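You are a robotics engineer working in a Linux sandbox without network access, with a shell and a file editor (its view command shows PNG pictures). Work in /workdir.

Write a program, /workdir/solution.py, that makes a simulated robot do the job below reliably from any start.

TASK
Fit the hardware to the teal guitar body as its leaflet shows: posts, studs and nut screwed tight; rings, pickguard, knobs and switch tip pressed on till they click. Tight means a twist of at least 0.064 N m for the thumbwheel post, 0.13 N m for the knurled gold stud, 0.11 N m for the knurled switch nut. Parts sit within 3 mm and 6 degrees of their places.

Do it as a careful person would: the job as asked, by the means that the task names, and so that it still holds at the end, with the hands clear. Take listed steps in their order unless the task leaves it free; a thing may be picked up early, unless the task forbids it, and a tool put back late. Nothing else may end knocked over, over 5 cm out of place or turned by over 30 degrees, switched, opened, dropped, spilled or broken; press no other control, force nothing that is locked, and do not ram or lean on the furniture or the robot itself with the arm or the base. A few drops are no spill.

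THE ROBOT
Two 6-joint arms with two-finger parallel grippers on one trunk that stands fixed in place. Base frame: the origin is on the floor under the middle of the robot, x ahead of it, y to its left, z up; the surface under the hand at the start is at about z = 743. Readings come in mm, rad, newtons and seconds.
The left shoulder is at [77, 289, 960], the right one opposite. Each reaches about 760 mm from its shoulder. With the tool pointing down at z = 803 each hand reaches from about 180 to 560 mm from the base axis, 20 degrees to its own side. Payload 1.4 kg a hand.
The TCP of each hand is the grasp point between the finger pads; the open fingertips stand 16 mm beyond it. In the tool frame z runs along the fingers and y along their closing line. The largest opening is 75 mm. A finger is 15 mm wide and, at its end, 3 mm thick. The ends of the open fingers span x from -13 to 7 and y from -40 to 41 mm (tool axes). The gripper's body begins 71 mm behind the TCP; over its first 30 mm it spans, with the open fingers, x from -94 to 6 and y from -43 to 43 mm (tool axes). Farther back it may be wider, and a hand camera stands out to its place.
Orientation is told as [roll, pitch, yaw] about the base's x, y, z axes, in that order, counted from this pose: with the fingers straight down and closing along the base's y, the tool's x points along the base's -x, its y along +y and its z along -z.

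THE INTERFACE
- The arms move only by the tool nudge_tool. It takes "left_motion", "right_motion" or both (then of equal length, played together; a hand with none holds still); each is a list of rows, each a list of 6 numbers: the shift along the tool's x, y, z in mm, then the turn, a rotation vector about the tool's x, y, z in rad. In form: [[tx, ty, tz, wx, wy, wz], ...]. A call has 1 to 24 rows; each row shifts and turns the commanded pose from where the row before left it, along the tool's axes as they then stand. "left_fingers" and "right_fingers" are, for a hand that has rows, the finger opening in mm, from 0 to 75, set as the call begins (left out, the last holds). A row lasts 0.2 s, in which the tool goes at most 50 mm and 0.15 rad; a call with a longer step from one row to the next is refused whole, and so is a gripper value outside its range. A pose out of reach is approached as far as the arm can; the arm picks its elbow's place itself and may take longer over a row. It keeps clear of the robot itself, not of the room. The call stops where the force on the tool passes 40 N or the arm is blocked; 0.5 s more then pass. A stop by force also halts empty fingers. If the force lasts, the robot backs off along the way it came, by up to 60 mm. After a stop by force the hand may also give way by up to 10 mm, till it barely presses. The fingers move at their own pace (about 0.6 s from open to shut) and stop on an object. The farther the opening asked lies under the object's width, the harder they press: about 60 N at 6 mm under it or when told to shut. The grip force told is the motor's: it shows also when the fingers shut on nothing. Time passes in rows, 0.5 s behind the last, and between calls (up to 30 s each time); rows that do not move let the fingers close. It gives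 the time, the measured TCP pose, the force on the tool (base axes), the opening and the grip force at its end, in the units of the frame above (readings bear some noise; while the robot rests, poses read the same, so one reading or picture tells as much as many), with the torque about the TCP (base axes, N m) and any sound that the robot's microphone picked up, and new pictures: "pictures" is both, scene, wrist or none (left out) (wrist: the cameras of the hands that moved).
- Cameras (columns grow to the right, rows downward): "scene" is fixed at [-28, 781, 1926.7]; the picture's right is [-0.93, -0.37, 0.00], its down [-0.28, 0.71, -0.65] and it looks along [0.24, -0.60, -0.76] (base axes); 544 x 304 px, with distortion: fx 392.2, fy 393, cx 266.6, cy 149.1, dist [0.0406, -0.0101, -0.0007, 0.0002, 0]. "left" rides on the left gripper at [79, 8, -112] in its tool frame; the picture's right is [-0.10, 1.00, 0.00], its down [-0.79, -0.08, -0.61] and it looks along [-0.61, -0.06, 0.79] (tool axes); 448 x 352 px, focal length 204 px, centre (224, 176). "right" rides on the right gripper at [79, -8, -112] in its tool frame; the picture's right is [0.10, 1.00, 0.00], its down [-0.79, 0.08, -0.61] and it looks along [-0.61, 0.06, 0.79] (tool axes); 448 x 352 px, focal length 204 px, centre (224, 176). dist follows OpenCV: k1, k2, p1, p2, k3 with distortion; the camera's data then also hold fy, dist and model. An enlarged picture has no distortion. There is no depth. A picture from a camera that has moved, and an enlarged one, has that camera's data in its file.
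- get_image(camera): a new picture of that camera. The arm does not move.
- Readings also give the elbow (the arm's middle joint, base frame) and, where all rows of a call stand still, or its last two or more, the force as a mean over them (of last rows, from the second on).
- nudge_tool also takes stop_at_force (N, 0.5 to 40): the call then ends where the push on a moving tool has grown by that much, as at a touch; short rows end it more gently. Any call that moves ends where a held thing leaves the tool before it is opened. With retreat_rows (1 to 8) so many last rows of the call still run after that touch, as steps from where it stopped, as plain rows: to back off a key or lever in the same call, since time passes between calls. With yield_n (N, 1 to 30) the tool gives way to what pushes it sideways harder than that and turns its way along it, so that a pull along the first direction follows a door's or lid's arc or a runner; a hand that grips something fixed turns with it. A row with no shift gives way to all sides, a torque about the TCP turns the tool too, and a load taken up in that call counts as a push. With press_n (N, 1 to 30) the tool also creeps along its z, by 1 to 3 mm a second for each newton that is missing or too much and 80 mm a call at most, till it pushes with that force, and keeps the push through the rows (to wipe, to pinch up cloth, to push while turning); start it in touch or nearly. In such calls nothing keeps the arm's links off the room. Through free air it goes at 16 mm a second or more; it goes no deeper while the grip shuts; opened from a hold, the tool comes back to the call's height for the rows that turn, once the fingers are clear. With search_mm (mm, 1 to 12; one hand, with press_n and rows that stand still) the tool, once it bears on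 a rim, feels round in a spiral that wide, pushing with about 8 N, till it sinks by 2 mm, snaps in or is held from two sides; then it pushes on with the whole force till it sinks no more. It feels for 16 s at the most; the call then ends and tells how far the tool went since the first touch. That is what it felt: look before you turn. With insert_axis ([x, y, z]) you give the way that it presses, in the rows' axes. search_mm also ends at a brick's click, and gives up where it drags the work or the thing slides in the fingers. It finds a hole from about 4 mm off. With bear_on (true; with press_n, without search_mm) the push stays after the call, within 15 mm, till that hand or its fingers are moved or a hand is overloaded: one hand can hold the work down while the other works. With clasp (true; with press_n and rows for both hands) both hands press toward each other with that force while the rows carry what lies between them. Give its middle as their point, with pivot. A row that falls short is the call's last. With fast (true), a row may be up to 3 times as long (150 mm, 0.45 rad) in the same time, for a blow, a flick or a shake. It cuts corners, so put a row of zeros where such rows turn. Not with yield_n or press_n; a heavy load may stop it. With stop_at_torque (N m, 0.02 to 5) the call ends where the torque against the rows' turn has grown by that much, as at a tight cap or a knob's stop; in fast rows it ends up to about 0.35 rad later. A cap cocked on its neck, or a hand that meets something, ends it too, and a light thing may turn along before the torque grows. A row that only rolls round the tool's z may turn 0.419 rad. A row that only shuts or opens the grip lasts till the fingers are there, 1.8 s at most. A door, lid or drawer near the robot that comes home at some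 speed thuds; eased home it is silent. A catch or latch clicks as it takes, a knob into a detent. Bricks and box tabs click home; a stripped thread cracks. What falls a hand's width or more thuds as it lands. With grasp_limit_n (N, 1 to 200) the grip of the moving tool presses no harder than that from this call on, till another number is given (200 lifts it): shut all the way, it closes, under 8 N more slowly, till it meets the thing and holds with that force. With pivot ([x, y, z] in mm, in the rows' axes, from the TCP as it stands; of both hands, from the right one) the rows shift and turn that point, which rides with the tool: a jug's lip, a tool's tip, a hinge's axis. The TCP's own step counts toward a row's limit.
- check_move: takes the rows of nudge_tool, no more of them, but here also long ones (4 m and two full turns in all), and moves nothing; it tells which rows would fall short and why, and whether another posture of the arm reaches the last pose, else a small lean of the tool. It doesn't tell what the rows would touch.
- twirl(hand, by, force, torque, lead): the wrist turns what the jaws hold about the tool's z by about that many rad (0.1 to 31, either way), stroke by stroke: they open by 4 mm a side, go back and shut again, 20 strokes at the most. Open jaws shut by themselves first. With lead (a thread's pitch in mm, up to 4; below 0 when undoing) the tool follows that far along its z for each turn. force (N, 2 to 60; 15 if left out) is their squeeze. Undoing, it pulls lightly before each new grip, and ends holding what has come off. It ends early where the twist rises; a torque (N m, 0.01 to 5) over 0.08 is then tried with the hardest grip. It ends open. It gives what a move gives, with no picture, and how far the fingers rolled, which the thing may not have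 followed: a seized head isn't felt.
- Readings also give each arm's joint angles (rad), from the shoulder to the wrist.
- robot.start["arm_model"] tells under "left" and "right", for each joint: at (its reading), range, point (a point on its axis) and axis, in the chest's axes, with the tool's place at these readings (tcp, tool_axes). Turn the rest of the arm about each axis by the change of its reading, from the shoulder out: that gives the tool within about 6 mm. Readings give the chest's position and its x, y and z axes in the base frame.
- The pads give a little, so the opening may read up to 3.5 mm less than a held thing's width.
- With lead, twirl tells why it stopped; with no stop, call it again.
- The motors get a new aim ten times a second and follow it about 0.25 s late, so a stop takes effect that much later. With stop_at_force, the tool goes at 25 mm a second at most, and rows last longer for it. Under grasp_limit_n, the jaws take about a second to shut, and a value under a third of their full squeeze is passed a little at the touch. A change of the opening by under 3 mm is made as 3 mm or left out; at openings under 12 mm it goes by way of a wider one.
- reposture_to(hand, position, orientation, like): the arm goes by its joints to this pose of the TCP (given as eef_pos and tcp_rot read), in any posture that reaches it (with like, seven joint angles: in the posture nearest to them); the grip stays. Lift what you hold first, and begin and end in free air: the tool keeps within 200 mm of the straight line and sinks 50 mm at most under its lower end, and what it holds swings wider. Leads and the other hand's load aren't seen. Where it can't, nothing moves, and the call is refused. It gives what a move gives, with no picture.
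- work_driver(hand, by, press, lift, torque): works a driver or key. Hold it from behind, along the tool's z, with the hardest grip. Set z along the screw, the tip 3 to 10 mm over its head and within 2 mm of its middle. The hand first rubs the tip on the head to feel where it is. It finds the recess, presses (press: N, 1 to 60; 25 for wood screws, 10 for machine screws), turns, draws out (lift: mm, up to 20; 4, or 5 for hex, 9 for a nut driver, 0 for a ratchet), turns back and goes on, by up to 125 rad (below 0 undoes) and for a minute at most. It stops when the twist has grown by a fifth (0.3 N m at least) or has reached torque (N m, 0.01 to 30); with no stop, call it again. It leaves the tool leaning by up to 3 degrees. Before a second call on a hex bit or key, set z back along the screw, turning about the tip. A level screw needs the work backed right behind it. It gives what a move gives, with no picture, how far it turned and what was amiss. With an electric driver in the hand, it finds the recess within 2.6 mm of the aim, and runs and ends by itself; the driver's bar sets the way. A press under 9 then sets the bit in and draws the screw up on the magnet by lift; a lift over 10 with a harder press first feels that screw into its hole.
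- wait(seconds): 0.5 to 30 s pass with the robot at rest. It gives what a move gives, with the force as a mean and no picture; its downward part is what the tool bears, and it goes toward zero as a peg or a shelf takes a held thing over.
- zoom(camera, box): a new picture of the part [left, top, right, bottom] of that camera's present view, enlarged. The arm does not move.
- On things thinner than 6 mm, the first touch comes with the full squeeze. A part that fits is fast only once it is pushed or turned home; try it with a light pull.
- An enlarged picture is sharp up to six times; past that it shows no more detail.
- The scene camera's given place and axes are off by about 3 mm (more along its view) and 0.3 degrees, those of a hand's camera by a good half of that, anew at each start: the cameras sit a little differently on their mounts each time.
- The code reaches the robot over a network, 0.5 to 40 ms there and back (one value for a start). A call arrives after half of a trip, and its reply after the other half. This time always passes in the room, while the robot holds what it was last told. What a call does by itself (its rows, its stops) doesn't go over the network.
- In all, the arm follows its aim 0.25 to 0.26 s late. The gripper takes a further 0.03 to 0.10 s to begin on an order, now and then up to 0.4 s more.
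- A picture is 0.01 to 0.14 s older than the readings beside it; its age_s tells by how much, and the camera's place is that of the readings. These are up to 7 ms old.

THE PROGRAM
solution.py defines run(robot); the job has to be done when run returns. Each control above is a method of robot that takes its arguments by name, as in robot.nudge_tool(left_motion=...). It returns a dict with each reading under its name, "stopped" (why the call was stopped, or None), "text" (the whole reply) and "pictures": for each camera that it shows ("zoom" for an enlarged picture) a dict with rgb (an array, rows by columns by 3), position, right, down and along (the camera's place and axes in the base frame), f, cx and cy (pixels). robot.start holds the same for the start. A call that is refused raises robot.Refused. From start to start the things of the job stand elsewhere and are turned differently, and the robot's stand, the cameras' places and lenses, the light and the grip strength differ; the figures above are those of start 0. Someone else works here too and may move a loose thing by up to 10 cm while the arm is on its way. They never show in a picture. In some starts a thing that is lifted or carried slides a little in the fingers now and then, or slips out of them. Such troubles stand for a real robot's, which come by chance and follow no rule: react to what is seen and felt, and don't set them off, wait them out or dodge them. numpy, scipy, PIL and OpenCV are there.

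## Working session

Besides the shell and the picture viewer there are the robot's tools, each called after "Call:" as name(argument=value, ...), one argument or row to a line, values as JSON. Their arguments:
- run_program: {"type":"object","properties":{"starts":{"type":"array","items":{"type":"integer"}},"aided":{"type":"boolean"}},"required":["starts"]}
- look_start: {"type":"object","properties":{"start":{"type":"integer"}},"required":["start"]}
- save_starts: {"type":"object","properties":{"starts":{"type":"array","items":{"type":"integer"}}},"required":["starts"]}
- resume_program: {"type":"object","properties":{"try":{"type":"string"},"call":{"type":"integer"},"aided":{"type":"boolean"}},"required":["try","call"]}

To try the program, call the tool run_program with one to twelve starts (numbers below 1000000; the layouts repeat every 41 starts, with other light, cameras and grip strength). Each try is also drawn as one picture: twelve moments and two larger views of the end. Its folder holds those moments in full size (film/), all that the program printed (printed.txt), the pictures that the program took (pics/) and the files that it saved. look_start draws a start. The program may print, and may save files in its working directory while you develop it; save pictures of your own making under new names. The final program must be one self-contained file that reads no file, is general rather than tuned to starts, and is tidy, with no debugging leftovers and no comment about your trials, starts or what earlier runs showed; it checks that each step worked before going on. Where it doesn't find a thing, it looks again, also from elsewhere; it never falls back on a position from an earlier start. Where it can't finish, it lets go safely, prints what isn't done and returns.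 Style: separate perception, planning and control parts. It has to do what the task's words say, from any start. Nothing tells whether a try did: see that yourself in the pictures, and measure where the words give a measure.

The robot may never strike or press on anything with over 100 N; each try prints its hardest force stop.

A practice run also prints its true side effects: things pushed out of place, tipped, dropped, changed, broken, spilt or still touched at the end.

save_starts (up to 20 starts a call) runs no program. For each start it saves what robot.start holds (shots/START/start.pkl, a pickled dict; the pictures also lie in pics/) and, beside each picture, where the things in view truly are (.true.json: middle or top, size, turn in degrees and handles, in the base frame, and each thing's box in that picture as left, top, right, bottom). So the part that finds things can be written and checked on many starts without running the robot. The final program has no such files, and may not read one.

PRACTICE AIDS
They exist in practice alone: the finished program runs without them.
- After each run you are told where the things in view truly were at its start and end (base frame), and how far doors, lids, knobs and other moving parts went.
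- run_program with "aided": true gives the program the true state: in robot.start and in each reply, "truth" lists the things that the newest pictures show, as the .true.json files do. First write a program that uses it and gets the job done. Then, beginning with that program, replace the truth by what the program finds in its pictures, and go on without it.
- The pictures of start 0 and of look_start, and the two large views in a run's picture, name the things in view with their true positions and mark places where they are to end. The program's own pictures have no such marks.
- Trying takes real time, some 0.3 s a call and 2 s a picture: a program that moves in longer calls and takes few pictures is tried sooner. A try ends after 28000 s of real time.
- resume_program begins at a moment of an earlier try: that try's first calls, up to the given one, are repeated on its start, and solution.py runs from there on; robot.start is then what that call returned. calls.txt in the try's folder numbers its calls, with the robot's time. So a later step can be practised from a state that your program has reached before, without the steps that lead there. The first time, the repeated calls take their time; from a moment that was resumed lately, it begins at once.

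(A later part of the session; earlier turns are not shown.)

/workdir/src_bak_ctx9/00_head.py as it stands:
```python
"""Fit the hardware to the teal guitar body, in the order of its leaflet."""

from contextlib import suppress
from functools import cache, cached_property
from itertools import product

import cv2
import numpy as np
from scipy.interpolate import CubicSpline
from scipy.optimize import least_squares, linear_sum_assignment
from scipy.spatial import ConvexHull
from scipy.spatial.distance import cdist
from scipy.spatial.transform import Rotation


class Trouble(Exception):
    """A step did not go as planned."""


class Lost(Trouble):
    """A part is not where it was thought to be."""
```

```bash
cd /workdir; cat src/00_head.py src/20_models.py src/30_fitting.py
```

```text
"""Fit the hardware to the teal guitar body, in the order of its leaflet."""

from contextlib import suppress
from copy import copy
from functools import cache, cached_property
from itertools import product

import cv2
import numpy as np
from scipy.interpolate import CubicSpline
from scipy.optimize import least_squares, linear_sum_assignment
from scipy.spatial import ConvexHull
from scipy.spatial.distance import cdist
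from scipy.spatial.transform import Rotation


class Trouble(Exception):
    """A step did not go as planned."""


class Lost(Trouble):
    """A part is not where it was thought to be."""
# =====================================================================================================
# THE THINGS: each part has its origin in the middle of its foot and its z up, as it is fitted
# =====================================================================================================

GREEN, CREAM, GOLD, AMBER, BLACK, STEEL, TEAL = range(7)

# The body's frame: on its top, in the middle pickup cavity; x toward the neck.
POST_HOLES = [(-102, 37), (-102, -37)]
STUD_HOLES = [(-150, 41), (-150, -41)]
CAVITIES = [(-56, 0), (0, 0), (56, 0)]
GUARD_PINS = [(-6, -71), (66, -71)]
TONE_POTS = [(-126, -80), (-174, -98)]
VOLUME_POTS = [(-74, -98), (-120, -126)]
SWITCH = (116, 84)
BINDING = 3.3    # the width of the cream strip along the rim
BODY_RIM = [(161.0, 29.6), (151.5, 32.7), (144.0, 36.4), (142.5, 45.9), (151.7, 57.1), (165.5, 64.6), (171.3, 75.4),
            (169.7, 93.6), (156.1, 108.9), (129.6, 119.2), (100.2, 121.4), (79.0, 116.5), (55.6, 105.9), (31.5, 97.8),
            (10.6, 97.7), (-17.5, 107.4), (-50.9, 130.8), (-82.6, 145.5), (-117.8, 150.0), (-156.1, 142.3),
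            (-191.1, 119.8), (-214.4, 86.9), (-228.1, 42.7), (-231.0, 0.0), (-228.3, -43.3), (-216.9, -83.8),
            (-194.6, -119.4), (-164.7, -141.5), (-125.0, -151.9), (-89.3, -149.1), (-57.9, -136.5), (-27.9, -114.0),
            (-4.4, -101.8), (17.6, -99.1), (40.0, -103.1), (59.2, -111.4), (77.9, -118.4), (100.1, -120.7),
            (119.3, -114.9), (128.9, -98.8), (125.5, -82.5), (112.9, -66.7), (108.2, -55.2), (116.7, -40.6),
            (135.1, -33.6), (152.1, -32.9), (160.1, -30.2)]


def body_rim():
    along = np.r_[0, np.cumsum(np.linalg.norm(np.diff(BODY_RIM, axis=0), axis=1))]
    return CubicSpline(along, BODY_RIM)(np.linspace(0, along[-1], 500))


def body_shape():
    rim = body_rim()
    s = Shape(1.5).mark(rim, 0, closed=False, brighter=1)
    s.mark((rim + BINDING * unit(np.gradient(rim, axis=0) @ [[0, 1], [-1, 0]]))[::2], 0, closed=False, brighter=-1)
    s.mark(np.array([(160, 27.4), (88.1, 27.4), (88.1, -27.4), (160, -27.4)]), 0, closed=False)
    for place in CAVITIES:
        s.mark(oblong(37.9, 69.9, 2.1, *place), 0)
    for place in POST_HOLES:
        s.mark(circle(6.1, *place), 0.4).mark(circle(3.15, *place), 0.4)
    for place in STUD_HOLES:
        s.lathe([(5.95, 0), (5.95, 3.05)], None, *place).mark(circle(3.9, *place), 3.05)
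    for place in GUARD_PINS:
        s.lathe([(5.05, 0), (5.05, 6.0)], None, *place)
        s.lathe([(1.95, 6.0), (1.95, 11.0), (1.0, 12.0)], None, *place)
    for place in TONE_POTS + VOLUME_POTS:
        s.loft(circle(6.6, *place, 6, np.pi / 6), [(0, 0), (0, 3.0)])
        s.lathe([(2.9, 3.0), (2.9, 12.9), (2.0, 14.0)], None, *place)
    s.lathe([(5.96, 0), (5.96, 8.2), (5.0, 10.1)], None, *SWITCH)
    return s.lathe([(2.0, 10.1), (2.0, 27.1), (1.0, 28.1)], None, *SWITCH)


def post_shape():
    s = Shape().lathe([(1.95, 0), (2.95, 1.05), (2.95, 9.0)]).lathe([(8.58, 9.0), (8.58, 17.0)])
    return s.lathe([(2.0, 17.0), (2.0, 28.8), (1.0, 30.0)]).paint(circle(5, sides=12), 17, STEEL)


def stud_shape():
    s = Shape().lathe([(2.5, 0), (3.45, 0.95), (3.45, 16.0)], GOLD)
    s.lathe([(9.62, 16.0), (9.62, 24.0), (6.2, 25.2), (1, 26.0)], GOLD)
    return s.paint(circle(4, sides=12), 26, GOLD)


def knob_shape(colour):
    s = Shape().lathe([(12.5, 0), (12.5, 13.9), (10.95, 15.45)], colour).mark(circle(7.1), 15.7)
    return s.paint(circle(9, sides=12), 15.45, colour).paint(circle(4, sides=8), 15.7, STEEL)


def washer_shape(radius, bore, height, colour):
    s = Shape(bore=bore).lathe([(radius, 0), (radius, height)]).mark(circle(bore), height).mark(circle(bore), 0, -1)
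    return s.paint(circle((radius + bore) / 2, sides=16), height, colour)


def nut_shape():
    return washer_shape(9.62, 6.45, 7.05, STEEL)


def plate_shape():
    return washer_shape(17, 6.36, 3.0, CREAM)


def tip_shape():
    s = Shape().lathe([(5.22, 0), (5.22, 14.7), (4.65, 16.9), (3.0, 18.7)], CREAM)
    return s.paint(circle(1, sides=4), 18.7, CREAM)


def tailpiece_shape():
    s = Shape().loft(oblong(17.2, 60.0, 2), [(0, 0), (0, 12.4), (1.3, 13.7), (2.4, 14.0)], GOLD)
    for y in (-41, 41):
        s.lathe([(11, 0), (11, 6.8)], None, 0, y).mark(circle(6.6, 0, y), 6.8).paint(circle(9, 0, y, 6), 6.8, GOLD)
    return s.paint([(0, y) for y in range(-24, 25, 6)], 14.0, GOLD)


def bridge_shape():
    s = Shape().loft(oblong(14.1, 88.1, 6.9), [(0, 0), (0, 9.0)])
    for y in (-37, 37):
        s.mark(circle(2.65, 0, y, 24), 9.0).paint(circle(5, 0, y, 6), 9.0, STEEL)
    for y in 5.2 * np.arange(-5, 6, 2):
        s.loft(oblong(7.7, 8.6, y=y), [(0, 9.0), (0, 9.3)]).block(oblong(3, 8.6, y=y), 9.0, 11.5).paint((0, y), 12, GOLD)
    return s


def humbucker_shape(colour):
    s = Shape(1.5).loft(oblong(36.9, 68.9, 3.0), [(0, 0), (0, 2.0)]).paint(circle(13, sides=12) * [1, 2], 0, GOLD, -Z)
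    if colour == STEEL:
        s.loft(oblong(36.9, 68.85, 2.6), [(0, 3.2), (0, 20.5), (0.3, 21.5), (1.0, 22.2), (2.1, 22.5)], STEEL)
    else:
        s.loft(oblong(35.0, 67.0, 6.0), [(0, 2.0), (0, 20.0)], BLACK)
        for x in (-9.5, 9.5):
            s.loft(oblong(18.16, 69.1, 8.2, x), [(0, 20.0), (0, 22.6)])
    for x in (-9.4, 9.4):
        for k in range(-5, 6, 2):
            s.mark(circle(2.46, x, k * 5.08, 12), 23)
        s.paint([(x, k * 5.08) for k in range(-4, 5, 2)] * 2, 22.6, colour)
    return s


def ring_shape():
    s = Shape(1.5).loft(oblong(46.15, 90.1, 3.1), [(0, 0), (0, 8.0)], solid=False)
    s.loft(oblong(38.3, 70.25, 2.0)[::-1], [(0, 0), (0, 8.0)], solid=False)
    for sign in (-1, 1):
        s.block(oblong(4, 86, x=21 * sign), 0, 8.0).block(oblong(42, 10, y=40 * sign), 0, 8.0)
        s.paint([(21 * sign, y) for y in range(-30, 31, 12)] + [(x, 40 * sign) for x in (-10, 0, 10)], 8.0, CREAM)
    return s


def pickguard_shape():
    rim = np.array([(-59.97, -15.97), (-57.25, -18.66), (-34.76, -22.26), (44.15, -14.19), (47.04, -11.46),
                    (60.13, 8.33), (56.92, 18.42), (53.84, 20.48), (-55.86, 20.19), (-58.34, 17.09)])
    s = Shape(1.5).mark(rim, 2.7).block(rim, 0, 2.7)
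    for x in (-36, 36):
        s.mark(circle(2.35, x, 0, 24), 2.7)
    return s.paint([(x, y) for x in range(-48, 50, 19) for y in (-8, 12)], 2.7, CREAM)


def rack_shape():
    s = Shape(2).loft(oblong(200, 64), [(0, 0), (0, 5.5)])
    for x in (-60.5, -0.5, 58, 82):
        s.loft(oblong(6, 44, x=x), [(0, 5.5), (0, 13.5)])
    return s


def finger_solids(sign):
    levels = [(16.3, -4.8, 5, 1.8), (10, -11.5, 5, 3.1), (-12, -37, 5.8, 6.9), (-38, -72, 6.5, 18), (-56, -78, 7, 22)]
    rings = [[(x, y * sign, z) for x in (back, front) for y in (0, thick)] for z, back, front, thick in levels]
    return [Solid(sum(rings[:3], [])), Solid(sum(rings[2:], []))]


FINGERS = {sign: finger_solids(sign) for sign in (-1, 1)}
PALM = Solid([(x, y, z) for x in (-94, 8) for y in (-46, 46) for z in (-101, -54)])


def hand_solids(tool, opening):
    return [s.moved(tool @ shift(0, sign * opening / 2, 0)) for sign in FINGERS for s in FINGERS[sign]] + [PALM.moved(tool)]


def fingers_shape(opening):
    """The outline of both fingers as the hand's own camera sees it."""
    outline = np.array([(6.5, 18.2, -38), (5.8, 7.85, -11.64), (5.2, 4.8, 7), (5.2, 3.9, 12.5), (5.2, 0.66, 16.3),
                        (-4.35, 0.22, 16.3), (-16.76, 0.22, 2.65), (-23, 0.66, 0), (-37, 1.98, -12)])
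    s = Shape(0.7)
    for sign in (-1, 1):
        points = (outline + Y * opening / 2) * [1, sign, 1]
        s.lines(points[:-1], points[1:], -Z, -Z, 1)
    return s


def camera_mount(sign):
    mount = shift(79.1, 7.8 * sign, -112.2)
    right, along = unit([-0.0975 * sign, 0.9952, 0]), unit([-0.609, -0.05966 * sign, 0.791])
    mount[:3, :3] = np.column_stack([right, np.cross(along, right), along])
    return mount


BODY = body_shape()
BODY_SLAB = Solid([(x, y, z) for x in (-220, 160) for y in (-100, 100) for z in (-40, -0.8)])
BODY_HEIGHT = 45.0     # of its top over the table
BODY_LEVEL = 785.0     # of its top, roughly
RACK = rack_shape()    # it bears the pickguard and stands beyond the body's neck
RACK_PLACE = (323, 117, -BODY_HEIGHT)


class Kind:
    """A kind of part, how it can lie and be held, and how it is made fast.

    folds: its rotational symmetry, 0 if round. grips: (x, y, yaw of the hand, width between the fingers);
    pinches: makeshift grips, only for moving it about. floor: the lowest the fingers may reach on it.
    entries: the heights over its seat at which it has to find its way into or over something.
    rest: the height at which it stays till it is pressed or screwed. torque (N m) is for screwed parts.
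    lying: the turns about its y with which it can rest on a table, the handiest first.
    hooks: the places by which it is drawn along.
    """

    def __init__(self, name, shape, folds, grips, floor, entries, rest=0.0, clicks=False, torque=0.0,
                 pinches=(), lying=(), hooks=((0, 0),)):
        self.name, self.shape, self.folds, self.grips, self.floor = name, shape, folds, grips, floor
        self.entries, self.rest, self.clicks, self.torque = entries, rest, clicks, torque
        self.caught = max(rest + 2.5, entries[-1] - 1.8 if torque else 0)    # a thread may catch as soon as it is in
        self.pinches = list(pinches) or [(-0.16 * grips[0][3], *grips[0][1:])] * (not folds)
        self.lying, self.hooks = np.radians(lying), np.c_[hooks, np.full(len(hooks), shape.middle[2])]
        self.colours = sorted(set(shape.patches[:, 6].astype(int)))


def across(width, *places, askew=(0,)):
    return [(0, y, np.pi / 2 + yaw, width) for y in places for yaw in askew]


def around(width):
    return [(0, 0, 0, width)]


def guard_grips(*askew):
    return [(x, 0.6 + 0.052 * x, 0.052 + way + yaw, 38.9 - 0.104 * x + 16 * abs(yaw))
            for x in (0, -19, 19) for way in (0, np.pi) for yaw in askew]


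POST = Kind("thumbwheel post", post_shape(), 0, around(17.2), 10.0, [9.0], 3.0, torque=0.064, lying=[90, 118, 58])
STUD = Kind("gold stud", stud_shape(), 0, around(19.2), 19.0, [12.2], 6.0, torque=0.13, lying=[90, 70, 180])
NUT = Kind("switch nut", nut_shape(), 0, around(19.2), 1.5, [25.2, 7.1], 5.0, torque=0.11, lying=[90])
TAILPIECE = Kind("tailpiece", tailpiece_shape(), 2, across(17.2, 0, -14, 14), 1.5, [3.1], lying=[90, 180],
                 pinches=across(22, -41, 41, askew=(-0.25, 0, 0.25)) + across(24, -20, 20, askew=(-0.4, 0.4)),
                 hooks=[(0, -22), (0, 22)])
BRIDGE = Kind("bridge", bridge_shape(), 2, across(14.1, 0, -16, 16), 1.8, [13.0], lying=[90, 180],
              pinches=across(14.1, -34, 34) + across(21, -32, 32, askew=(-0.4, 0.4)), hooks=[(0, -18), (0, 18)])
HUMBUCKERS = [Kind(f"{name} humbucker", humbucker_shape(colour), 2, across(37, 0, -14, 14) + around(69), 13.5, [12.0],
                   lying=[90, 180]) for name, colour in (("black", BLACK), ("silver", STEEL), ("cream", CREAM))]
RING = Kind("pickup ring", ring_shape(), 2, across(46.1, 0, -12, 12), 1.8, [11.1], 1.25, clicks=True,
            pinches=across(46.1, -30, 30) + [(0, 40 * side, 0, 10) for side in (-1, 1)]
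            + [(21 * side, y, np.pi / 2, 4) for side in (-1, 1) for y in (-18, 0)],
            hooks=[(0, -40), (0, 40), (-21, 0), (21, 0)])
PICKGUARD = Kind("pickguard", pickguard_shape(), 1, guard_grips(0), -3.2, [6.0], 1.25, clicks=True,
                 pinches=guard_grips(-0.35, 0.35), hooks=[(-30, 0), (30, 0)])
TONE_KNOB, VOLUME_KNOB = (Kind(f"{name} knob", knob_shape(colour), 0, around(25), 3.0, [11.0], 1.25, clicks=True,
                               lying=[90, 180]) for name, colour in (("black", BLACK), ("amber", AMBER)))
PLATE = Kind("switch plate", plate_shape(), 0, around(34), 0.0, [28.2, 9.5])
TIP = Kind("switch tip", tip_shape(), 0, around(10.5), 4.0, [12.0], 4.5, clicks=True, lying=[90])

# The leaflet's steps: what goes where, as the seated part's pose in the body's frame.
STEPS = [(kind, shift(*place, height)) for kind, places, height in [
    (POST, POST_HOLES, -8.6), (TAILPIECE, [np.mean(STUD_HOLES, 0)], 0), (STUD, STUD_HOLES, -9.2),
    (BRIDGE, [np.mean(POST_HOLES, 0)], 8.4), *[(kind, [place], -12) for kind, place in zip(HUMBUCKERS, CAVITIES)],
    (RING, CAVITIES, 0), (PICKGUARD, [np.mean(GUARD_PINS, 0)], 6), (TONE_KNOB, TONE_POTS, 3),
    (VOLUME_KNOB, VOLUME_POTS, 3), (PLATE, [SWITCH], 0), (NUT, [SWITCH], 3), (TIP, [SWITCH], 16)] for place in places]
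# =====================================================================================================
# PERCEPTION 1: fitting known shapes to the edges in pictures
# =====================================================================================================

CONTRAST = np.array([[0.25, 0.3, 0.15], [1.1, -1.1, 0.0], [0.4, 0.4, -0.8]], np.float32)


def tones_of(rgb):
    """Logarithmic brightness and hue, in which an edge is as strong in shade as in light."""
    return np.log(rgb + 40) @ CONTRAST.T


def sample(image, pixels):
    """Bilinear look-up at picture coordinates, in which a pixel's middle lies at a half."""
    grid = (np.asarray(pixels, np.float32) - 0.5).reshape(len(pixels), -1, 2)
    values = cv2.remap(image, grid, None, cv2.INTER_LINEAR, borderMode=cv2.BORDER_REPLICATE)
    return values.reshape(pixels.shape[:-1] + image.shape[2:])


class Picture:
    """A picture with its camera; the camera's x is the picture's right, its y down and its z the view."""

    def __init__(self, rgb, f, centre, camera, hand=()):
        self.rgb, self.f, self.centre, self.camera, self.hand = rgb, f, np.asarray(centre, float), camera, list(hand)
        self.size = np.array(rgb.shape[1::-1])
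        self.eye = origin(camera)

    @cached_property
    def smooth(self):
        return cv2.GaussianBlur(self.rgb.astype(np.float32), (0, 0), 0.7)

    @cached_property
    def tones(self):
        return tones_of(self.smooth)

    @cached_property
    def pyramid(self):
        return [cv2.resize(self.rgb, None, fx=0.5 ** k, fy=0.5 ** k, interpolation=cv2.INTER_AREA) for k in range(4)]

    @cached_property
    def clear(self):
        return self.clear_of(self.hand)

    def without(self, solids, reduction=1):
        """Where the solids are not."""
        mask = np.ones(self.size[::-1] // reduction, np.float32)
        for solid in solids:
            if self.depth(solid.middle) > 0:
                corners = np.int32(np.clip(self.project(solid.corners) / reduction, -3e3, 3e3))
                cv2.fillConvexPoly(mask, cv2.convexHull(corners), 0)
        return mask

    def clear_of(self, solids):
        """Where the solids are surely not, at a quarter of the size."""
        return cv2.erode(self.without(solids, 4), None, iterations=1 + int(self.f / 200))

    def depth(self, points):
        return (points - self.eye) @ self.camera[:3, 2]

    def project(self, points):
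        local = (points - self.eye) @ self.camera[:3, :3]
        return self.centre + self.f * local[..., :2] / np.maximum(local[..., 2:], 1e-3)

    def rays(self, pixels):
        flat = (np.asarray(pixels, float) - self.centre) / self.f
        return flat @ self.camera[:3, :2].T + self.camera[:3, 2]

    def on_level(self, pixels, z):
        rays = self.rays(pixels)
        return self.eye + rays * (z - self.eye[2]) / np.minimum(rays[..., 2:], -1e-3)

    def shows(self, points, margin=3):
        pixels = self.project(points)
        return ((pixels > margin) & (pixels < self.size - margin)).all(-1)

    def restaged(self, camera, middle, half, per_px):
        """What a camera in the same place, turned another way, shows of so many mm round a point."""
        size = 2 * np.int32(np.ones(2) * half / per_px)
        local = apply(inverse(camera), middle)
        view = Picture(np.zeros((*size[::-1], 0)), local[2] / per_px, size / 2 - local[:2] / per_px, camera, self.hand)
        points = self.eye + view.rays(np.dstack(np.meshgrid(*[np.arange(n) + 0.5 for n in size])))
        pixels = np.clip(self.project(points), -1e4, 1e4)
        level = int(np.clip(np.log2(self.f / max(self.depth(middle), 50) * per_px) + 0.3, 0, 3))
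        view.rgb = sample(self.pyramid[level], pixels / 2 ** level)
        view.filled = self.shows(points, 0) & (sample(self.clear, pixels / 4) > 0.5)
        return view

    def from_above(self, middle, half, per_px):
        return self.restaged(shift(self.eye) @ np.diag([1.0, -1, -1, 1]), middle, half, per_px)

    def toward(self, middle, half, per_px):
        camera = turn_about(self.eye, swing(self.camera[:3, 2], middle - self.eye)) @ self.camera
        return self.restaged(camera, middle, half, per_px)

    def across(self, points, tangents):
        """Where edge points lie in the picture, and the directions across the edges there."""
        pixels = self.project(points)
        return pixels, unit(self.project(points + 0.1 * tangents) - pixels) @ [[0, -1], [1, 0]]


def pieced_together(whole, tiles):
    """One picture from enlarged parts of a view, each brought to the exposure of the whole."""
    zoom = tiles[0].f / whole.f
    low = max((tile.size[1] - tile.centre[1]) / zoom for tile in tiles) + whole.centre[1]
    size = int(whole.size[0] * zoom) // 8 * 8, int(low * zoom) // 8 * 8
    canvas = cv2.resize(whole.rgb, None, fx=zoom, fy=zoom)[:size[1], :size[0]].copy()
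    for tile in tiles:
        scale = zoom * whole.f / tile.f
        place = np.c_[scale * np.eye(2), zoom * whole.centre - scale * tile.centre + (scale - 1) / 2]
        under = cv2.warpAffine(canvas, place, tuple(tile.size.tolist()), flags=cv2.WARP_INVERSE_MAP)
        gain = np.median((under[::6, ::6] + 1.0) / (tile.rgb[::6, ::6] + 1.0), axis=(0, 1))
        cv2.warpAffine(np.uint8(np.clip(tile.rgb * gain, 0, 255)), place, size, canvas, borderMode=cv2.BORDER_TRANSPARENT)
    return Picture(canvas, zoom * whole.f, zoom * whole.centre, whole.camera, whole.hand)


class Sighting:
    """A fitted pose, the share of its outline that the pictures confirm, and how much of it was in view (mm)."""

    def __init__(self, pose, matches=None, agreement=None):
        self.pose, self.matches, self.agreement = pose, matches, agreement
        self.support = float(np.average(agreement, weights=matches.span)) if matches else 0.0
        self.seen = float(matches.sizes.sum()) if matches else 0.0

    def evidence(self, eye):
        """By how many mm the confirmed outline outweighs the rest, and its length; edges seen as one count once."""
        if not self.matches:
            return -1e3, 2e3
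        sights = self.matches.points - eye
        points = unit(sights) * np.linalg.norm(sights, axis=1).mean()
        spans = self.matches.span / np.linalg.norm(self.matches.slopes, axis=1)
        crowding = np.exp(-cdist(points, points, "sqeuclidean")) @ spans / np.sqrt(np.pi)
        spans = spans / np.maximum(crowding, 1)
        return float((self.agreement - 0.5) @ spans), float(spans.sum())


def edge_candidates(picture, pixels, normals, brighter, reach):
    """Offsets and strengths of the strongest steps in tone along each normal."""
    steps = np.arange(-reach - 2, reach + 3, dtype=float)
    line = pixels[:, None] + steps[None, :, None] * normals[:, None]
    along = (normals @ [[0, 1], [-1, 0]])[:, None]
    left, middle, right = (sample(picture.smooth, line + k * along) for k in (-1.5, 0, 1.5))
    profile = (left + middle + right) / 3
    tones = tones_of(profile)
    slope = np.linalg.norm((profile[:, 2:] - profile[:, :-2]) @ CONTRAST.T * [2.5, 1, 1], axis=2)
    contrast = np.linalg.norm(tones[:, 3:-1] - tones[:, 1:-3], axis=2)
    askew = np.linalg.norm(tones_of(right) - tones_of(left), axis=2)[:, 2:-2] / 1.5
    before, here, after = slope[:, :-2], slope[:, 1:-1], slope[:, 2:]
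    strength = np.where((here >= before) & (here > after), np.maximum(contrast - askew, 0), 0)
    strength[brighter[:, None] * (tones[:, 3:-1, 0] - tones[:, 1:-3, 0]) < 0] = 0
    offset = steps[2:-2] + np.clip(0.5 * (before - after) / np.minimum(before - 2 * here + after, -1e-6), -0.5, 0.5)
    best = np.argsort(-strength, axis=1)[:, :4]
    return np.take_along_axis(offset, best, 1), np.take_along_axis(strength, best, 1)


class Matches:
    """The visible edge points of a shape, each with the picture edges found near it."""

    def __init__(self, shape, pose, pictures, screens, reach):
        parts = []
        for picture in pictures:
            points, tangents, sizes, brighter = shape.outline_from(pose, picture.eye, [*screens, *picture.hand], picture.shows)
            if len(points):
                pixels, normals = picture.across(points, tangents)
                scale = picture.f / picture.depth(points)
                axes = picture.camera[:3, :3]
                slopes = (normals @ axes[:, :2].T - np.outer(((pixels - picture.centre) * normals).sum(1) / picture.f,
                                                             axes[:, 2])) * scale[:, None]
                span = np.linalg.norm(picture.project(points + sizes[:, None] * tangents) - pixels, axis=1)
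                candidates = edge_candidates(picture, pixels, normals, brighter, reach)
                parts.append((points, slopes, np.minimum(span, 6), sizes, *candidates))
        self.count = sum(len(p[0]) for p in parts)
        if self.count:
            self.points, self.slopes, self.span, self.sizes, self.offsets, strengths = map(np.concatenate, zip(*parts))
            self.trust = strengths ** 3 / (strengths ** 3 + 0.035 ** 3)
            self.appeal = self.trust * np.minimum(strengths, 0.3) ** 0.5

    def choose(self, moved, width):
        """For edge points moved so far across (px): the offsets of their likeliest edges, and how well those fit."""
        near = 1 / (1 + ((self.offsets - moved[:, None]) / width) ** 2) ** 2
        pick = np.arange(self.count), np.argmax(self.appeal * np.sqrt(near), axis=1)
        return self.offsets[pick], (self.trust * near)[pick]


def fit(shape, pose, pictures, screens=(), loose=(5.0, 0.1), reaches=(8, 4, 3), anchor=None, pivot=None):
    """Refine a pose on the pictures' edges.

    loose tells how far the pose may be off the anchor (itself, unless given): mm and rad, as one figure
    each or per base axis, or else a 6 x 6 information matrix. Turns are about the pivot.
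    """
    anchor = pose if anchor is None else anchor
    pivot = shape.middle if pivot is None else pivot
    prior = loose if len(loose) == 6 else np.diag(np.r_[np.ones(3) * loose[0], np.ones(3) * loose[1]] ** -2)
    for reach in reaches:
        matches = Matches(shape, pose, pictures, screens, reach)
        if matches.count < 8:
            return Sighting(pose)
        centre = apply(pose, pivot)
        jacobian = np.c_[matches.slopes, np.cross(matches.points - centre, matches.slopes)]
        astray = np.r_[centre - apply(anchor, pivot), rotvec(pose @ inverse(anchor))]
        step = np.zeros(6)
        for width in np.geomspace(reach, max(1.2, reach / 4), 5):
            offsets, weights = matches.choose(jacobian @ step, width)
            weighted = jacobian.T * weights * matches.span / 3 * (1.2 / width) ** 3
            information = weighted @ jacobian + prior
            step = np.linalg.solve(information, weighted @ offsets - prior @ astray)
        pose = shift(step[:3]) @ turn_about(centre, step[3:]) @ pose
    return Sighting(pose, matches, matches.choose(jacobian @ step, 2.2)[1])


class EdgeField:
    """How much edge of each direction a picture has near each place, at a reduced scale."""

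    def __init__(self, picture, scale):
        self.picture, self.scale = picture, min(scale, 1.0)
        tones = cv2.resize(picture.tones, None, fx=self.scale, fy=self.scale, interpolation=cv2.INTER_AREA)
        gx, gy = (cv2.Scharr(tones, cv2.CV_32F, *d, scale=1 / 16) for d in ((1, 0), (0, 1)))
        xx, xy, yy = (gx * gx).sum(2), (gx * gy).sum(2), (gy * gy).sum(2)
        power = xx + yy
        self.cos = (xx - yy) / (power + 0.07 ** 2)
        self.sin = 2 * xy / (power + 0.07 ** 2)

    def slide(self, shape, pose, screens, reach, colours=None):
        """Slide a shape across the view, by up to reach (mm), to where it matches best: (score, pose)."""
        picture, screens = self.picture, [*screens, *self.picture.hand]
        points, tangents, sizes, _ = shape.outline_from(pose, picture.eye, screens, lambda p: picture.shows(p, -60))
        if len(points) < 8:
            return -1.0, pose
        pick = np.searchsorted(np.cumsum(sizes), np.linspace(0, sizes.sum(), 152)[1:-1])
        pixels, normals = picture.across(points[pick], tangents[pick])
        per_mm = self.scale * picture.f / np.median(picture.depth(points))
        span = int(reach * per_mm) + 1
        score = (self.gather(self.cos, pixels, normals[:, 0] ** 2 - normals[:, 1] ** 2, span)
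                 + self.gather(self.sin, pixels, 2 * normals[:, 0] * normals[:, 1], span)) / len(pick)
        if colours is not None:
            spots, kinds = shape.patches_from(pose, picture.eye, screens)
            for kind in set(kinds):
                chosen = spots[kinds == kind]
                score += 0.4 * self.gather(colours[..., kind], picture.project(chosen), np.ones(len(chosen)), span) / len(spots)
        offsets = (np.arange(-span, span + 1) / span) ** 2
        score -= 0.03 * (offsets[:, None] + offsets[None])
        row, column = np.unravel_index(np.argmax(score), score.shape)
        return float(score[row, column]), shift(picture.camera[:3, :2] @ [column - span, row - span] / per_mm) @ pose

    def gather(self, image, pixels, weights, span):
        pad = 2 * span + 1
        padded = np.pad(image, pad)
        corner = np.clip(np.floor(pixels * self.scale).astype(int) + pad - span, 0, np.array(padded.shape[::-1]) - pad)
        windows = np.lib.stride_tricks.sliding_window_view(padded, (pad, pad))
        return np.tensordot(weights.astype(np.float32), windows[corner[:, 1], corner[:, 0]], 1)
```

```bash
cd /workdir; cat src/50_planning.py
```

```text
# =====================================================================================================
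# PLANNING: which hand takes a part how, where it is put down on the way, and the paths between
# =====================================================================================================

PAD = np.array([-0.3, 0, 11.5])     # the middle of a fingertip's pad
FINGERTIP = np.array([(-4.8, 0, 16.3), (5.0, 0, 16.3)])
CORNER_LEAD = (-0.2, 0, 0.2, 0.8), (-2, 0, 3, 4.5)    # by tilt: a thin part is held by the fingertips' lower corner
PICK_GAP, RELEASE_GAP = 5.0, 2.5    # between each open finger and the part
LOWEST_WAY = BODY_LEVEL - 25        # things that are not charted may be so high
MOVE_COST, DRAG_COST = 4.0, 8.0     # of putting a part down and taking it again, and of sliding it along
FAR = 450.0                         # from an arm's base: a part beyond this may be hard to reach
TIPPING_COST = 16.0                 # of setting it on an edge and letting it tip over
VIEWING_LINE = np.array([0.3, 0, -0.954])    # in the tool's axes: to the camera, from what it sees best
SIGHT_POINT = np.array([(59.0, 0, -81)])     # on the camera's line of sight to the fingertips
HAND_BALLS = np.array([(-42.0, 0, -72), (111, 0, -128)])    # the points of the hand that the robot keeps off itself
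TRUNK_CORNER, TRUNK_ROOM = np.array([113, 426, 822]), np.array([127, 51])
SHOULDER_BALL, SHOULDER_ROOM = np.array([41, 297, 1000]), 155
EASY_ELBOW, STRETCHED_ELBOW = 0.53, 0.38    # the straightest that the elbow may be for fine work, and at all


def points_on(solid, pitch):
    """Points on a solid's surface, about a pitch apart."""
    shares = np.array([(i, j, 24 - i - j) for i in range(25) for j in range(25 - i)]) / 24
    points = np.vstack([solid.corners, *(shares @ solid.corners[ConvexHull(solid.corners).simplices])])
    spaced = np.unique(np.rint(points / pitch), axis=0, return_index=True)[1]
    return points[np.union1d(spaced, np.arange(len(solid.corners)))]


FINGER_POINTS = np.vstack([points_on(FINGERS[1][0], 7), points_on(FINGERS[1][1], 25)])
TIP_POINTS = np.array([point for point in points_on(FINGERS[1][0], 1.6) if point[2] > 2])
BULK_POINTS = np.vstack([points_on(solid, 40) for solid in (
    PALM, Solid([(x, y, z) for x in (-90, 4) for y in (-42, 42) for z in (-210, -101)]),
    Solid([(79 + x, y, -112 + z) for x, z in ((5, 11), (-13, -3), (3, -23.4), (21, -9.4)) for y in (-25, 25)]))])
WRIST_POINTS = np.array([(x, y, z) for x in (-92, -30, 34) for y in (-33, 33) for z in (42, 106)]
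                        + [(x, y, z) for x in (-34, 34) for y in (-45, 45) for z in (-36, 42)], float)


def finger_points(opening, points=FINGER_POINTS):
    one = points + Y * np.minimum(opening, 75)[..., None, None] / 2
    return np.concatenate([one, one * [1, -1, 1]], -2)


def carried_by(tools, points):
    return points @ np.swapaxes(tools[..., :3, :3], -1, -2) + tools[..., None, :3, 3]


def bulk_points(arm, tools):
    """Points on the hand, its camera and the wrist, for tool poses that are within reach."""
    wrists = joint_frames(arm.base, np.nan_to_num(backward(arm.base, tools)))[3]
    return np.concatenate([carried_by(tools, BULK_POINTS), carried_by(wrists, WRIST_POINTS)], -2)


def tilt_of(tools):
    return np.arctan2(-tools[..., 2, 0], -tools[..., 2, 2])


def own_room(tools):
    """How far (mm) the hand is from where the robot steers it clear of its own trunk and shoulders."""
    balls = carried_by(tools, HAND_BALLS)
    balls[..., 1] = np.abs(balls[..., 1])
    trunk = np.linalg.norm(np.maximum(balls - TRUNK_CORNER, 0), axis=-1) - TRUNK_ROOM
    return np.minimum(trunk.min(-1), np.linalg.norm(balls[..., 0, :] - SHOULDER_BALL, axis=-1) - SHOULDER_ROOM)


def elbow_room(arm, tools, straight=EASY_ELBOW):
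    """How freely the arm can still move about these poses (rad); a nearly straight elbow counts as a limit."""
    angles = arm.as_read(backward(arm.base, tools))
    rooms = leeway(angles), (angles[..., 2] - straight) / 2, (own_room(forward(arm.base, angles)) - 5) / 100
    return np.nan_to_num(np.min(rooms, 0), nan=-1.0)


def tightness(arm, tools, opening, relief, straight=EASY_ELBOW):
    """How near each tool pose is to the arm's limits or to other things; infinite where it cannot be taken."""
    room = elbow_room(arm, tools, straight)
    possible = room > 0.03
    cost = 30 * np.maximum(0.3 - room[possible], 0) ** 2
    fingers = carried_by(tools[possible], finger_points(np.broadcast_to(opening, possible.shape)[possible]))
    bulk = bulk_points(arm, tools[possible])
    for points, margin, headroom, penalty in ((fingers, 0, -1.5, np.inf), (fingers, 2, -1.5, 3), (fingers, 6, -1.5, 0.7),
                                              (bulk, 4, 2, np.inf), (bulk, 12, 7, 3), (bulk, 24, 14, 1)):
        cost += np.where(relief.clearance(points, margin) < headroom, penalty, 0)
    costs = np.full(possible.shape, np.inf)
    costs[possible] = cost
    return costs


def pose_costs(arm, tools, opening, relief, pressing=False):
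    """How awkward it is to hold a part with the tool in each of these poses, or to press it down there."""
    tilt, side = tilt_of(tools), np.abs(tools[..., 2, 1])
    sensible = (np.abs(tilt) < 1.4) & (side < 0.9)
    blind = TRUNK[cells(carried_by(tools, SIGHT_POINT)[..., 0, :])]
    costs = np.where(sensible, 4 * tilt ** 2 + 30 * side ** 2 + 1.5 * blind, np.inf)
    costs[sensible] += tightness(arm, tools[sensible], np.broadcast_to(opening, costs.shape)[sensible], relief)
    if pressing:
        possible = np.isfinite(costs)
        angles = backward(arm.base, tools[possible])
        aims = arm.as_read(angles) + give(arm.base, angles, tools[possible][:, :3, 3], 25)
        costs[possible] += 0.5 * np.clip(5 - np.minimum(own_room(forward(arm.base, aims)), 200 * leeway(aims)), 0, 30)
    return costs


def edgewise_grasps(kind):
    """Pinches by its top and bottom for an oblong part that lies on its side."""
    breadth, _, thickness = np.ptp(kind.shape.corners, axis=0)
    place = inverse(resting(kind, 0 * Z, 0, np.pi / 2)) @ shift(Z * max(breadth - 9, breadth / 2 + 2))
    return [(place @ hand_pose(0 * Z, yaw, tilt) @ shift(-PAD), thickness, 3, True)
            for yaw in (-np.pi / 2, np.pi / 2) for tilt in np.radians(np.arange(-40, 55, 10))]


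@cache
def grasps_of(kind):
    """Tool poses in a part's frame, their widths, costs that grow away from its middle, and which are pinches."""
    grasps = []
    for k, (x, y, yaw, width) in enumerate(kind.grips + kind.pinches):
        pinch = k >= len(kind.grips)
        for tilt in np.radians(np.arange(-180, 180, 5 if kind.folds else 4.5)):
            hand = hand_pose(0 * Z, yaw, tilt) @ shift(-PAD)
            height = kind.floor + max(-apply(hand, FINGERTIP)[:, 2].min(), 4)
            if kind.shape.corners[:, 2].max() < kind.floor + 6:
                hand = shift(apply(turn(Z * yaw), X * np.interp(tilt, *CORNER_LEAD))) @ hand
            cost = np.hypot(x, y) / 12 + 5 * (not 6 < width < 60) + 3 * pinch
            grasps.append((shift(x, y, height) @ hand, width, cost, pinch))
    if kind.folds and len(kind.lying):
        grasps += edgewise_grasps(kind)
    return [np.array(column) for column in zip(*grasps)]


def look_alikes(kind, pose):
    """The poses that a part's symmetry makes equal to this one."""
    if not kind.folds and lean(pose) > 0.05:
        pose = pose @ turn(Z * np.arctan2(pose[2, 1], pose[2, 0]))
    count = kind.folds or 24
    return np.array([pose @ turn(Z * 2 * np.pi * k / count) for k in range(count)])


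class Station:
    """A pose of a part; for each arm and grasp, the cost of holding it there and the tool pose that does it."""

    def __init__(self, kind, pose, arms, bench, relief, fitting=False, misses=()):
        grasps, widths, grasp_costs, pinches = grasps_of(kind)
        tools = look_alikes(kind, pose)[:, None] @ grasps
        foot = apply(pose, kind.shape.corners)[:, 2].min()
        lowest = max(foot + min(kind.floor, 0.8), min(foot, relief.widened(0)[cells(origin(pose))]))
        tools[..., 2, 3] += np.clip(lowest - carried_by(tools, FINGERTIP)[..., 2].min(-1), 0, 3.5)
        openings = widths + 2 * (RELEASE_GAP if fitting else PICK_GAP)
        afloat = shift(0, 0, 0 if fitting else max(bench.level_at(origin(pose)) - foot, 0)) @ tools
        costs = np.array([pose_costs(arm, afloat, openings, relief, fitting and kind.clicks) for arm in arms]) + grasp_costs / 2
        for miss in misses:
            apart = inverse(pose @ miss @ shift(PAD)) @ tools @ shift(PAD)
            same_way = np.trace(apart[..., :3, :3], axis1=-2, axis2=-1) > 1 + 2 * np.cos(0.4)
            costs += (np.linalg.norm(apart[..., :3, 3], axis=-1) < 10) * (2 + same_way + 3 * apart[..., 1, 1] ** 4)
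        if fitting:
            tilts = tilt_of(tools)
            costs += (4 if kind.torque else 15) * tilts ** 2 + np.where(pinches | (np.abs(tilts) > 1), np.inf, grasp_costs)
        self.pose, self.fitting, self.costs = pose, fitting, costs.min(1)
        self.tools = tools[costs.argmin(1), np.arange(len(grasps))]


class Move:
    """The cheapest way for one arm to take a part from a station to one of some others, given what remains to do there.

    Its grasp is the tool's pose in the part's frame.
    """

    def __init__(self, kind, arms, start, stations, remaining):
        totals = start.costs + np.array([station.costs for station in stations]) + np.reshape(remaining, (-1, 1, 1))
        station, arm, grasp = np.unravel_index(totals.argmin(), totals.shape)
        self.cost, self.arm, self.width = totals.min(), arms[arm], grasps_of(kind)[1][grasp]
        self.grasp = inverse(start.pose) @ start.tools[arm, grasp]
        self.target, self.last = stations[station].pose, stations[station].fitting
        say('plan', kind.name, 'n', len(stations), 'total', totals.min(), 'pick', start.costs[arm, grasp], 'put', stations[station].costs[arm, grasp], arms[arm].side, 'w', self.width, 'tilt', tilt_of(start.tools[arm, grasp]), tilt_of(stations[station].tools[arm, grasp]), 'side', start.tools[arm, grasp][2, 1], stations[station].tools[arm, grasp][2, 1], 'lean', lean(start.pose), lean(self.target), 'from', origin(start.pose), 'to', station, origin(self.target), 'mins', start.costs.min(1))  #D

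    def like(self, other):
        difference = inverse(self.grasp) @ other.grasp
        return self.arm is other.arm and length(rotvec(difference)) < 0.35 and length(origin(difference)) < 25


def resting_poses(bench, part):
    """Poses in which a part might be put down between two moves."""
    kind = part.kind
    ways = [(yaw, 0) for yaw in np.arange(0, 2 * np.pi / (kind.folds or 12), np.pi / 6)]
    if lean(part.pose) > 0.8 and not kind.folds:
        ways += [(yaw, kind.lying[0]) for yaw in np.arange(8) * np.pi / 4 if len(kind.lying)]
    return [resting(kind, spot, *way) for spot in bench.free_spots(part) for way in ways
            if spot[2] < bench.table + 1 or not way[1]]


def tipping_poses(bench, arm, part):
    """Leaning poses from which a part that is let go falls upright, or else from its back onto its side."""
    corners = part.kind.shape.corners
    roll, pitch = np.arctan(np.ptp(corners[:, :2], axis=0) / np.ptp(corners[:, 2]))    # at which it is in balance
    leans = [Y * roll / 3, X * pitch / 3, Y * (roll - 0.18)]
    if lean(part.pose) > 2.4:
        leans = [X * (pitch - 0.15), Y * (np.pi - roll - 0.25)]
    pivots = [corners[apply(turn(vector), corners)[:, 2].argmin()] for vector in leans]
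    spots = [spot for spot in bench.free_spots(part) if spot[2] < bench.table + 1]
    return [resting(part.kind, spot + Z * (4 - pivot[2]), yaw) @ turn_about(pivot, vector)
            for spot in sorted(spots, key=lambda spot: abs(length((spot - arm.base)[:2]) - 360))[:5]
            for yaw in np.arange(8) * np.pi / 4 for pivot, vector in zip(pivots, leans)]


def nearest_of(arms, place):
    return min(arms, key=lambda arm: length(place - arm.base))


def onward_costs(kind, stations, detours):
    """What it costs to bring a part from each station to the first, by further stations if need be."""
    costs = np.array([station.costs for station in stations])
    stopovers = np.add(detours, MOVE_COST * (2 if kind in (POST, STUD) else 1))
    remaining = np.r_[0, np.full(len(stations) - 1, np.inf)]
    for _ in range(3):
        onward = (costs + remaining[:, None, None]).min(0)
        remaining = np.minimum(remaining, (costs + onward).min((1, 2)) + stopovers)
    return remaining


def next_move(bench, arms, part, goal=None):
    """The first move of the cheapest chain that takes a part to its goal or else out of the way.

    There is none for a part that had better be drawn nearer first.
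    """
    kind, relief = part.kind, bench.relief(part)
    start = Station(kind, part.pose, arms, bench, relief, misses=part.misses)
    arm, taking = nearest_of(arms, part.middle), start.costs.min()
    far = length((part.middle - arm.base)[:2]) > FAR
    if np.isinf(taking) or (far and taking > DRAG_COST and taking > DRAG_COST + best_drag(bench, arm, part)[0]):
        return None
    stations = [] if goal is None else [Station(kind, goal, arms, bench, relief, fitting=True)]
    if goal is None or (start.costs + stations[0].costs).min() >= taking + stations[0].costs.min() + MOVE_COST:
        stations += [Station(kind, pose, arms, bench, relief) for pose in resting_poses(bench, part)]
    detours = [length(origin(station.pose) - part.middle) / 400 for station in stations]
    moves = []
    if stations:
        moves.append(Move(kind, arms, start, stations, detours if goal is None else onward_costs(kind, stations, detours)))
    if not moves or moves[0].cost > taking + TIPPING_COST:
        stations = [Station(kind, pose, arms, bench, relief) for pose in tipping_poses(bench, arm, part)]
        if stations:
            moves.append(Move(kind, arms, start, stations, [TIPPING_COST + 4 * lean(station.pose) for station in stations]))
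    return min((move for move in moves if np.isfinite(move.cost)), key=lambda move: move.cost, default=None)


def best_drag(bench, arm, part):
    """How the shut fingertips slide a part nearer or into the open, from behind or else pressing on its top.

    Gives the cost, the tool's first pose in the part's frame, and its way.
    """
    kind, surroundings = part.kind, bench.relief(part)
    corners = part.corners
    foot, top = corners[:, 2].min(), corners[:, 2].max()
    hook = min(apply(part.pose, kind.hooks), key=lambda place: length(place - arm.base))
    outward, far = np.arctan2(*(hook - arm.base)[1::-1]), length((part.middle - arm.base)[:2]) > FAR
    widest = 2 if far and not part.snags else 8
    hands = np.array([hand_pose(0 * Z, outward, tilt) @ turn(Z * roll)
                      for tilt in np.arange(0.3 * far, 1.15, 0.06) for roll in np.linspace(-1.6, 1.6, 5)])
    tips = carried_by(hands, FINGERTIP)
    hands[:, :3, 3] = np.r_[hook[:2], top] - np.c_[tips.mean(1)[:, :2], tips[..., 2].min(1)]
    afloat = Z * max(bench.level_at(hook) - foot, 0)
    relief = Relief(surroundings.widened(0), kind.shape.placed(shift(afloat) @ part.pose))
    options = []
    for bend in 0.35 * np.arange(-widest, widest + 1):
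        inward = apply(turn(Z * (outward + bend)), -X)
        behind = np.arange(0, 42, 3)
        tools = np.array([hands] + [shift(-inward * gap - Z * min(top - foot - 0.5, 6)) @ hands for gap in behind])
        costs = tightness(arm, shift(afloat) @ tools, 0, relief, STRETCHED_ELBOW)
        costs += 2 * hands[:, 2, 2] + np.r_[8, behind / 20][:, None] + (2 if far else 0.5) * abs(bend)
        costs += sum(3 * max(snag @ inward, 0) ** 6 for snag in part.snags)
        worst = np.zeros_like(costs)
        for span in (20, 40, 60) if kind.folds else (20,):
            worst = np.maximum(worst, tightness(arm, shift(afloat + inward * span) @ tools, 0, surroundings, STRETCHED_ELBOW))
            costs += 2 * (surroundings.clearance(corners + afloat + inward * span, 0) < -5) - 1
            totals = costs + worst
            if widest > 2:
                totals += min(Station(kind, shift(inward * span) @ part.pose, [arm], bench, surroundings).costs.min(), 12) - 6
            gap, hand = np.unravel_index(totals.argmin(), totals.shape)
            options.append((totals.min(), inverse(part.pose) @ tools[gap, hand], inward * (span + 6)))
    cost, start, way = min(options, key=lambda option: option[0]); say('drag', kind.name, cost, way, 'tilt', np.arccos(-start[2, 2]), 'side', start[2, 1], apply(start, FINGERTIP).mean(0))  #D
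    return min(options, key=lambda option: option[0])


def handiest(arm, target, relief, fitting):
    """Of the poses that are equal to a target, the one to which the arm best brings the part as it holds it."""
    kind = arm.held.kind
    targets, opening = look_alikes(kind, target), arm.width + 2 * (RELEASE_GAP if fitting else PICK_GAP)
    for rise in (0, 2, 5):
        costs = pose_costs(arm, shift(Z * rise) @ targets @ inverse(arm.grip), opening, relief, fitting and kind.clicks)
        if np.isfinite(costs.min()):
            return targets[costs.argmin()]
    raise Trouble(f"the {kind.name} cannot be put there as it is held")


def spare_place(bench, arm):
    """Where an arm can best put down the part that it holds: upright if that can be, else as it is held."""
    part, relief = arm.held, bench.relief(arm.held)
    held = arm.tool @ arm.grip
    corners = apply(held, part.kind.shape.corners)
    as_held = [shift(spot - np.r_[corners.mean(0)[:2], corners[:, 2].min()]) @ held for spot in bench.free_spots(part)]
    poses = resting_poses(bench, part) + as_held
    if not poses:
        raise Trouble(f"there is no room to put the {part.kind.name} down")
    costs = [pose_costs(arm, look_alikes(part.kind, pose) @ inverse(arm.grip), arm.width + 2 * PICK_GAP, relief).min()
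             + length(origin(pose) - origin(held)) / 400 + 5 * lean(pose) for pose in poses]
    return poses[np.argmin(costs)]


def within_reach(arm, tool, rise):
    """A pose so far over another, or as near to that as the arm reaches."""
    inward = unit(np.r_[(arm.base - origin(tool))[:2], 0])
    poses = np.array([shift(Z * rise + inward * way) @ tool for way in range(60)])
    return poses[np.argmax(np.minimum(elbow_room(arm, poses, STRETCHED_ELBOW), 0))]


def paced(arm, path, speed):
    """A dense path of angles, cut into rows that are eased in and out; speed is in mm a row."""
    places = forward(arm.base, path)[:, :3, 3]
    steps = np.maximum(np.linalg.norm(np.diff(places, axis=0), axis=1), 300 * np.abs(np.diff(path, axis=0)).max(1))
    along = np.r_[0, np.cumsum(steps + 1e-6)]
    return np.column_stack([np.interp(eased(along[-1] / speed) * along[-1], along, joint) for joint in path.T])


def route(arm, goal, relief, load, opening, speed):
    """Angles that take the tool to a pose: over what is low, and round what is tall."""
    start, end = arm.angles, backward(arm.base, goal)
    if leeway(arm.as_read(end)) < -0.02:
        raise Trouble(f"a pose is out of the {arm.side} arm's reach")
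    tucked = [np.r_[angles[0], 0.25, 1.8, 1.09, 0, 0] for angles in (start, (start + end) / 2, end)]
    options = []
    for vias in ([], tucked[1:2], tucked[:1], tucked[2:], tucked[::2]):
        stops = [start, *vias, end]
        tools = forward(arm.base, np.vstack([np.linspace(a, b, 60) for a, b in zip(stops, stops[1:])]))
        points = np.concatenate([carried_by(tools, np.vstack([finger_points(opening), load])), bulk_points(arm, tools)], 1)
        for margin in (12, 4, 0):
            lift = np.maximum(16 - np.minimum(relief.clearance(points, margin), points[..., 2].min(1) - LOWEST_WAY), 0)
            scrapes = (lift > 200).sum()
            lift[lift > 200] = 0
            lift = np.minimum(np.maximum.accumulate(lift), np.maximum.accumulate(lift[::-1])[::-1])
            window = np.lib.stride_tricks.sliding_window_view
            lift = window(window(np.pad(lift, 16, "edge"), 17).max(1), 17).mean(1)
            raised = tools.copy()
            raised[:, 2, 3] += lift
            path = backward(arm.base, raised)
            if leeway(arm.as_read(path)).min() > -0.15:
                crowded = own_room(forward(arm.base, arm.as_read(path))).min() < 0
                options.append((scrapes * 3 + len(vias) + (12 - margin) / 2 + 2.5 * crowded, len(options), path))
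        if options and min(options)[0] <= len(vias):
            break
    if not options:
        raise Trouble(f"the {arm.side} arm has no free way")
    path = min(options)[2]
    legs = [np.linspace(start, path[0], 8), path, np.linspace(path[-1], end, 8)]
    return np.vstack([paced(arm, leg, speed) for leg in legs if np.ptp(leg, axis=0).max() > 1e-4] + [end])


def first_free(arm, tools, relief):
    """The first of some tool poses that the arm can take with ease, well over the bench."""
    good = (elbow_room(arm, tools) > 0.08) & (tools[:, 2, 3] > BODY_LEVEL + 65) & (tools[:, 0, 3] > 230)
    if relief is not None:
        good &= relief.clearance(np.concatenate([carried_by(tools, finger_points(75)), bulk_points(arm, tools)], 1), 24) > 20
    if not good.any():
        raise Trouble(f"the {arm.side} arm cannot look from there")
    return tools[good.argmax()]


def viewpoint(arm, eye, yaw, tilt, relief=None):
    """The tool pose nearest to a wished place of its camera that the arm can take."""
    changes = sorted(np.random.default_rng(0).normal(size=(600, 5)) * np.linspace(0, 4, 600)[:, None], key=length)
    tools = np.array([hand_pose(eye + 40 * c[:3], yaw + 0.2 * c[3], tilt + 0.08 * c[4]) for c in changes])
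    return first_free(arm, tools @ shift(-origin(arm.mount)), relief)


def facing(arm, place, distance, roll, relief):
    """A tool pose from which the camera has a place well in view, from as straight above as can be."""
    changes = sorted(np.random.default_rng(0).normal(size=(900, 5)) * np.linspace(0, 4, 900)[:, None], key=length)
    outward = np.arctan2(*(place - arm.base)[1::-1])
    tools = np.array([shift(place + np.r_[8 * c[:2], 0]) @ turn(np.r_[0.15 * c[2:4], 0])
                      @ hand_pose(0 * Z, outward + roll + 0.15 * c[4]) for c in changes])
    return first_free(arm, tools @ shift(distance * VIEWING_LINE - origin(arm.mount)), relief)


def finger_room(tools, width, solids, margin=0.5):
    """How far each finger can open from a part (mm) before it comes near one of the solids; below 0 if it has no place."""
    gaps = np.arange(0, 8.5, 0.5)
    points = carried_by(tools[..., None, :, :], finger_points(width + 2 * gaps, TIP_POINTS))
    free = np.ones(points.shape[:-1], bool)
    for solid in solids:
        near = ((points > solid.corners.min(0) - 2 * margin) & (points < solid.corners.max(0) + 2 * margin)).all(-1)
        free[near] &= solid.gap(points[near]) > margin
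    return (np.cumprod(free.all(-1), -1).sum(-1) - 1) * 0.5


class Sweep:
    """The widest turn, clockwise from a first yaw of the hand to a last, that an arm can give a part in its thread.

    The fingers stay at least a rise over the height at which they hold the part when it is home, and so far ahead of its axis.
    """

    def __init__(self, arm, tilt, ahead, rise, bench, part, seat, relief):
        self.arm, self.tilt, self.ahead, self.rise = arm, tilt, ahead, rise
        self.bench, self.kind, self.seat = bench, part.kind, seat
        self.straight, self.width = np.arctan2(*(part.middle - arm.base)[1::-1]), part.kind.grips[0][3]
        yaws = self.straight + np.arange(2.2, -2.2, -0.03)
        tools = np.array([self.pose(yaw) for yaw in yaws])
        tips = seat[2, 3] + self.kind.floor + rise
        solids = [solid for solid in bench.beside(part) if apply(inverse(bench.body), solid.corners)[:, 2].max() > tips]
        gaps, room = finger_room(shift(-Z) @ tools, self.width, solids, 2.8), elbow_room(arm, tools)
        good = (gaps >= 3) & (room > 0.06) & (relief.clearance(bulk_points(arm, tools), 12) > 7)
        run = max((run[good[run]] for run in np.split(np.arange(len(yaws)), np.flatnonzero(~good))), key=len)
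        self.worth = 0.0
        if len(run) > 6:
            self.first, self.last, self.opening = yaws[run[0]], yaws[run[-1]], self.width + 2 * gaps[run].min()
            self.worth = (self.first - self.last) * (1 - abs(tilt) - abs(ahead) / 40) * min(0.5 + 2.5 * room[run].mean(), 1)

    def pose(self, yaw, height=0.0):
        hand = hand_pose(0 * Z, yaw, self.tilt) @ shift(-PAD - X * self.ahead)
        height += self.kind.floor + 0.7 + self.rise - apply(hand, FINGERTIP)[:, 2].min()
        return shift(origin(self.bench.body @ self.seat) + Z * height) @ hand

    @property
    def yaw(self):
        return self.straight + wrap(heading(self.arm.tool @ DOWN) - self.straight)


def best_sweep(arms, rise, bench, part, seat):
    relief = bench.relief(part)
    ways = product(arms, (-0.15, 0, 0.1, 0.2, 0.3, 0.45), (0, 2, -3))
    sweep = max((Sweep(*way, rise, bench, part, seat, relief) for way in ways),
                key=lambda each: each.worth * (1.15 if each.arm.tool[2, 3] < BODY_LEVEL + 120 else 1))
    if not sweep.worth:
        raise Trouble(f"the hands have no room to turn the {part.kind.name}")
    return sweep
```

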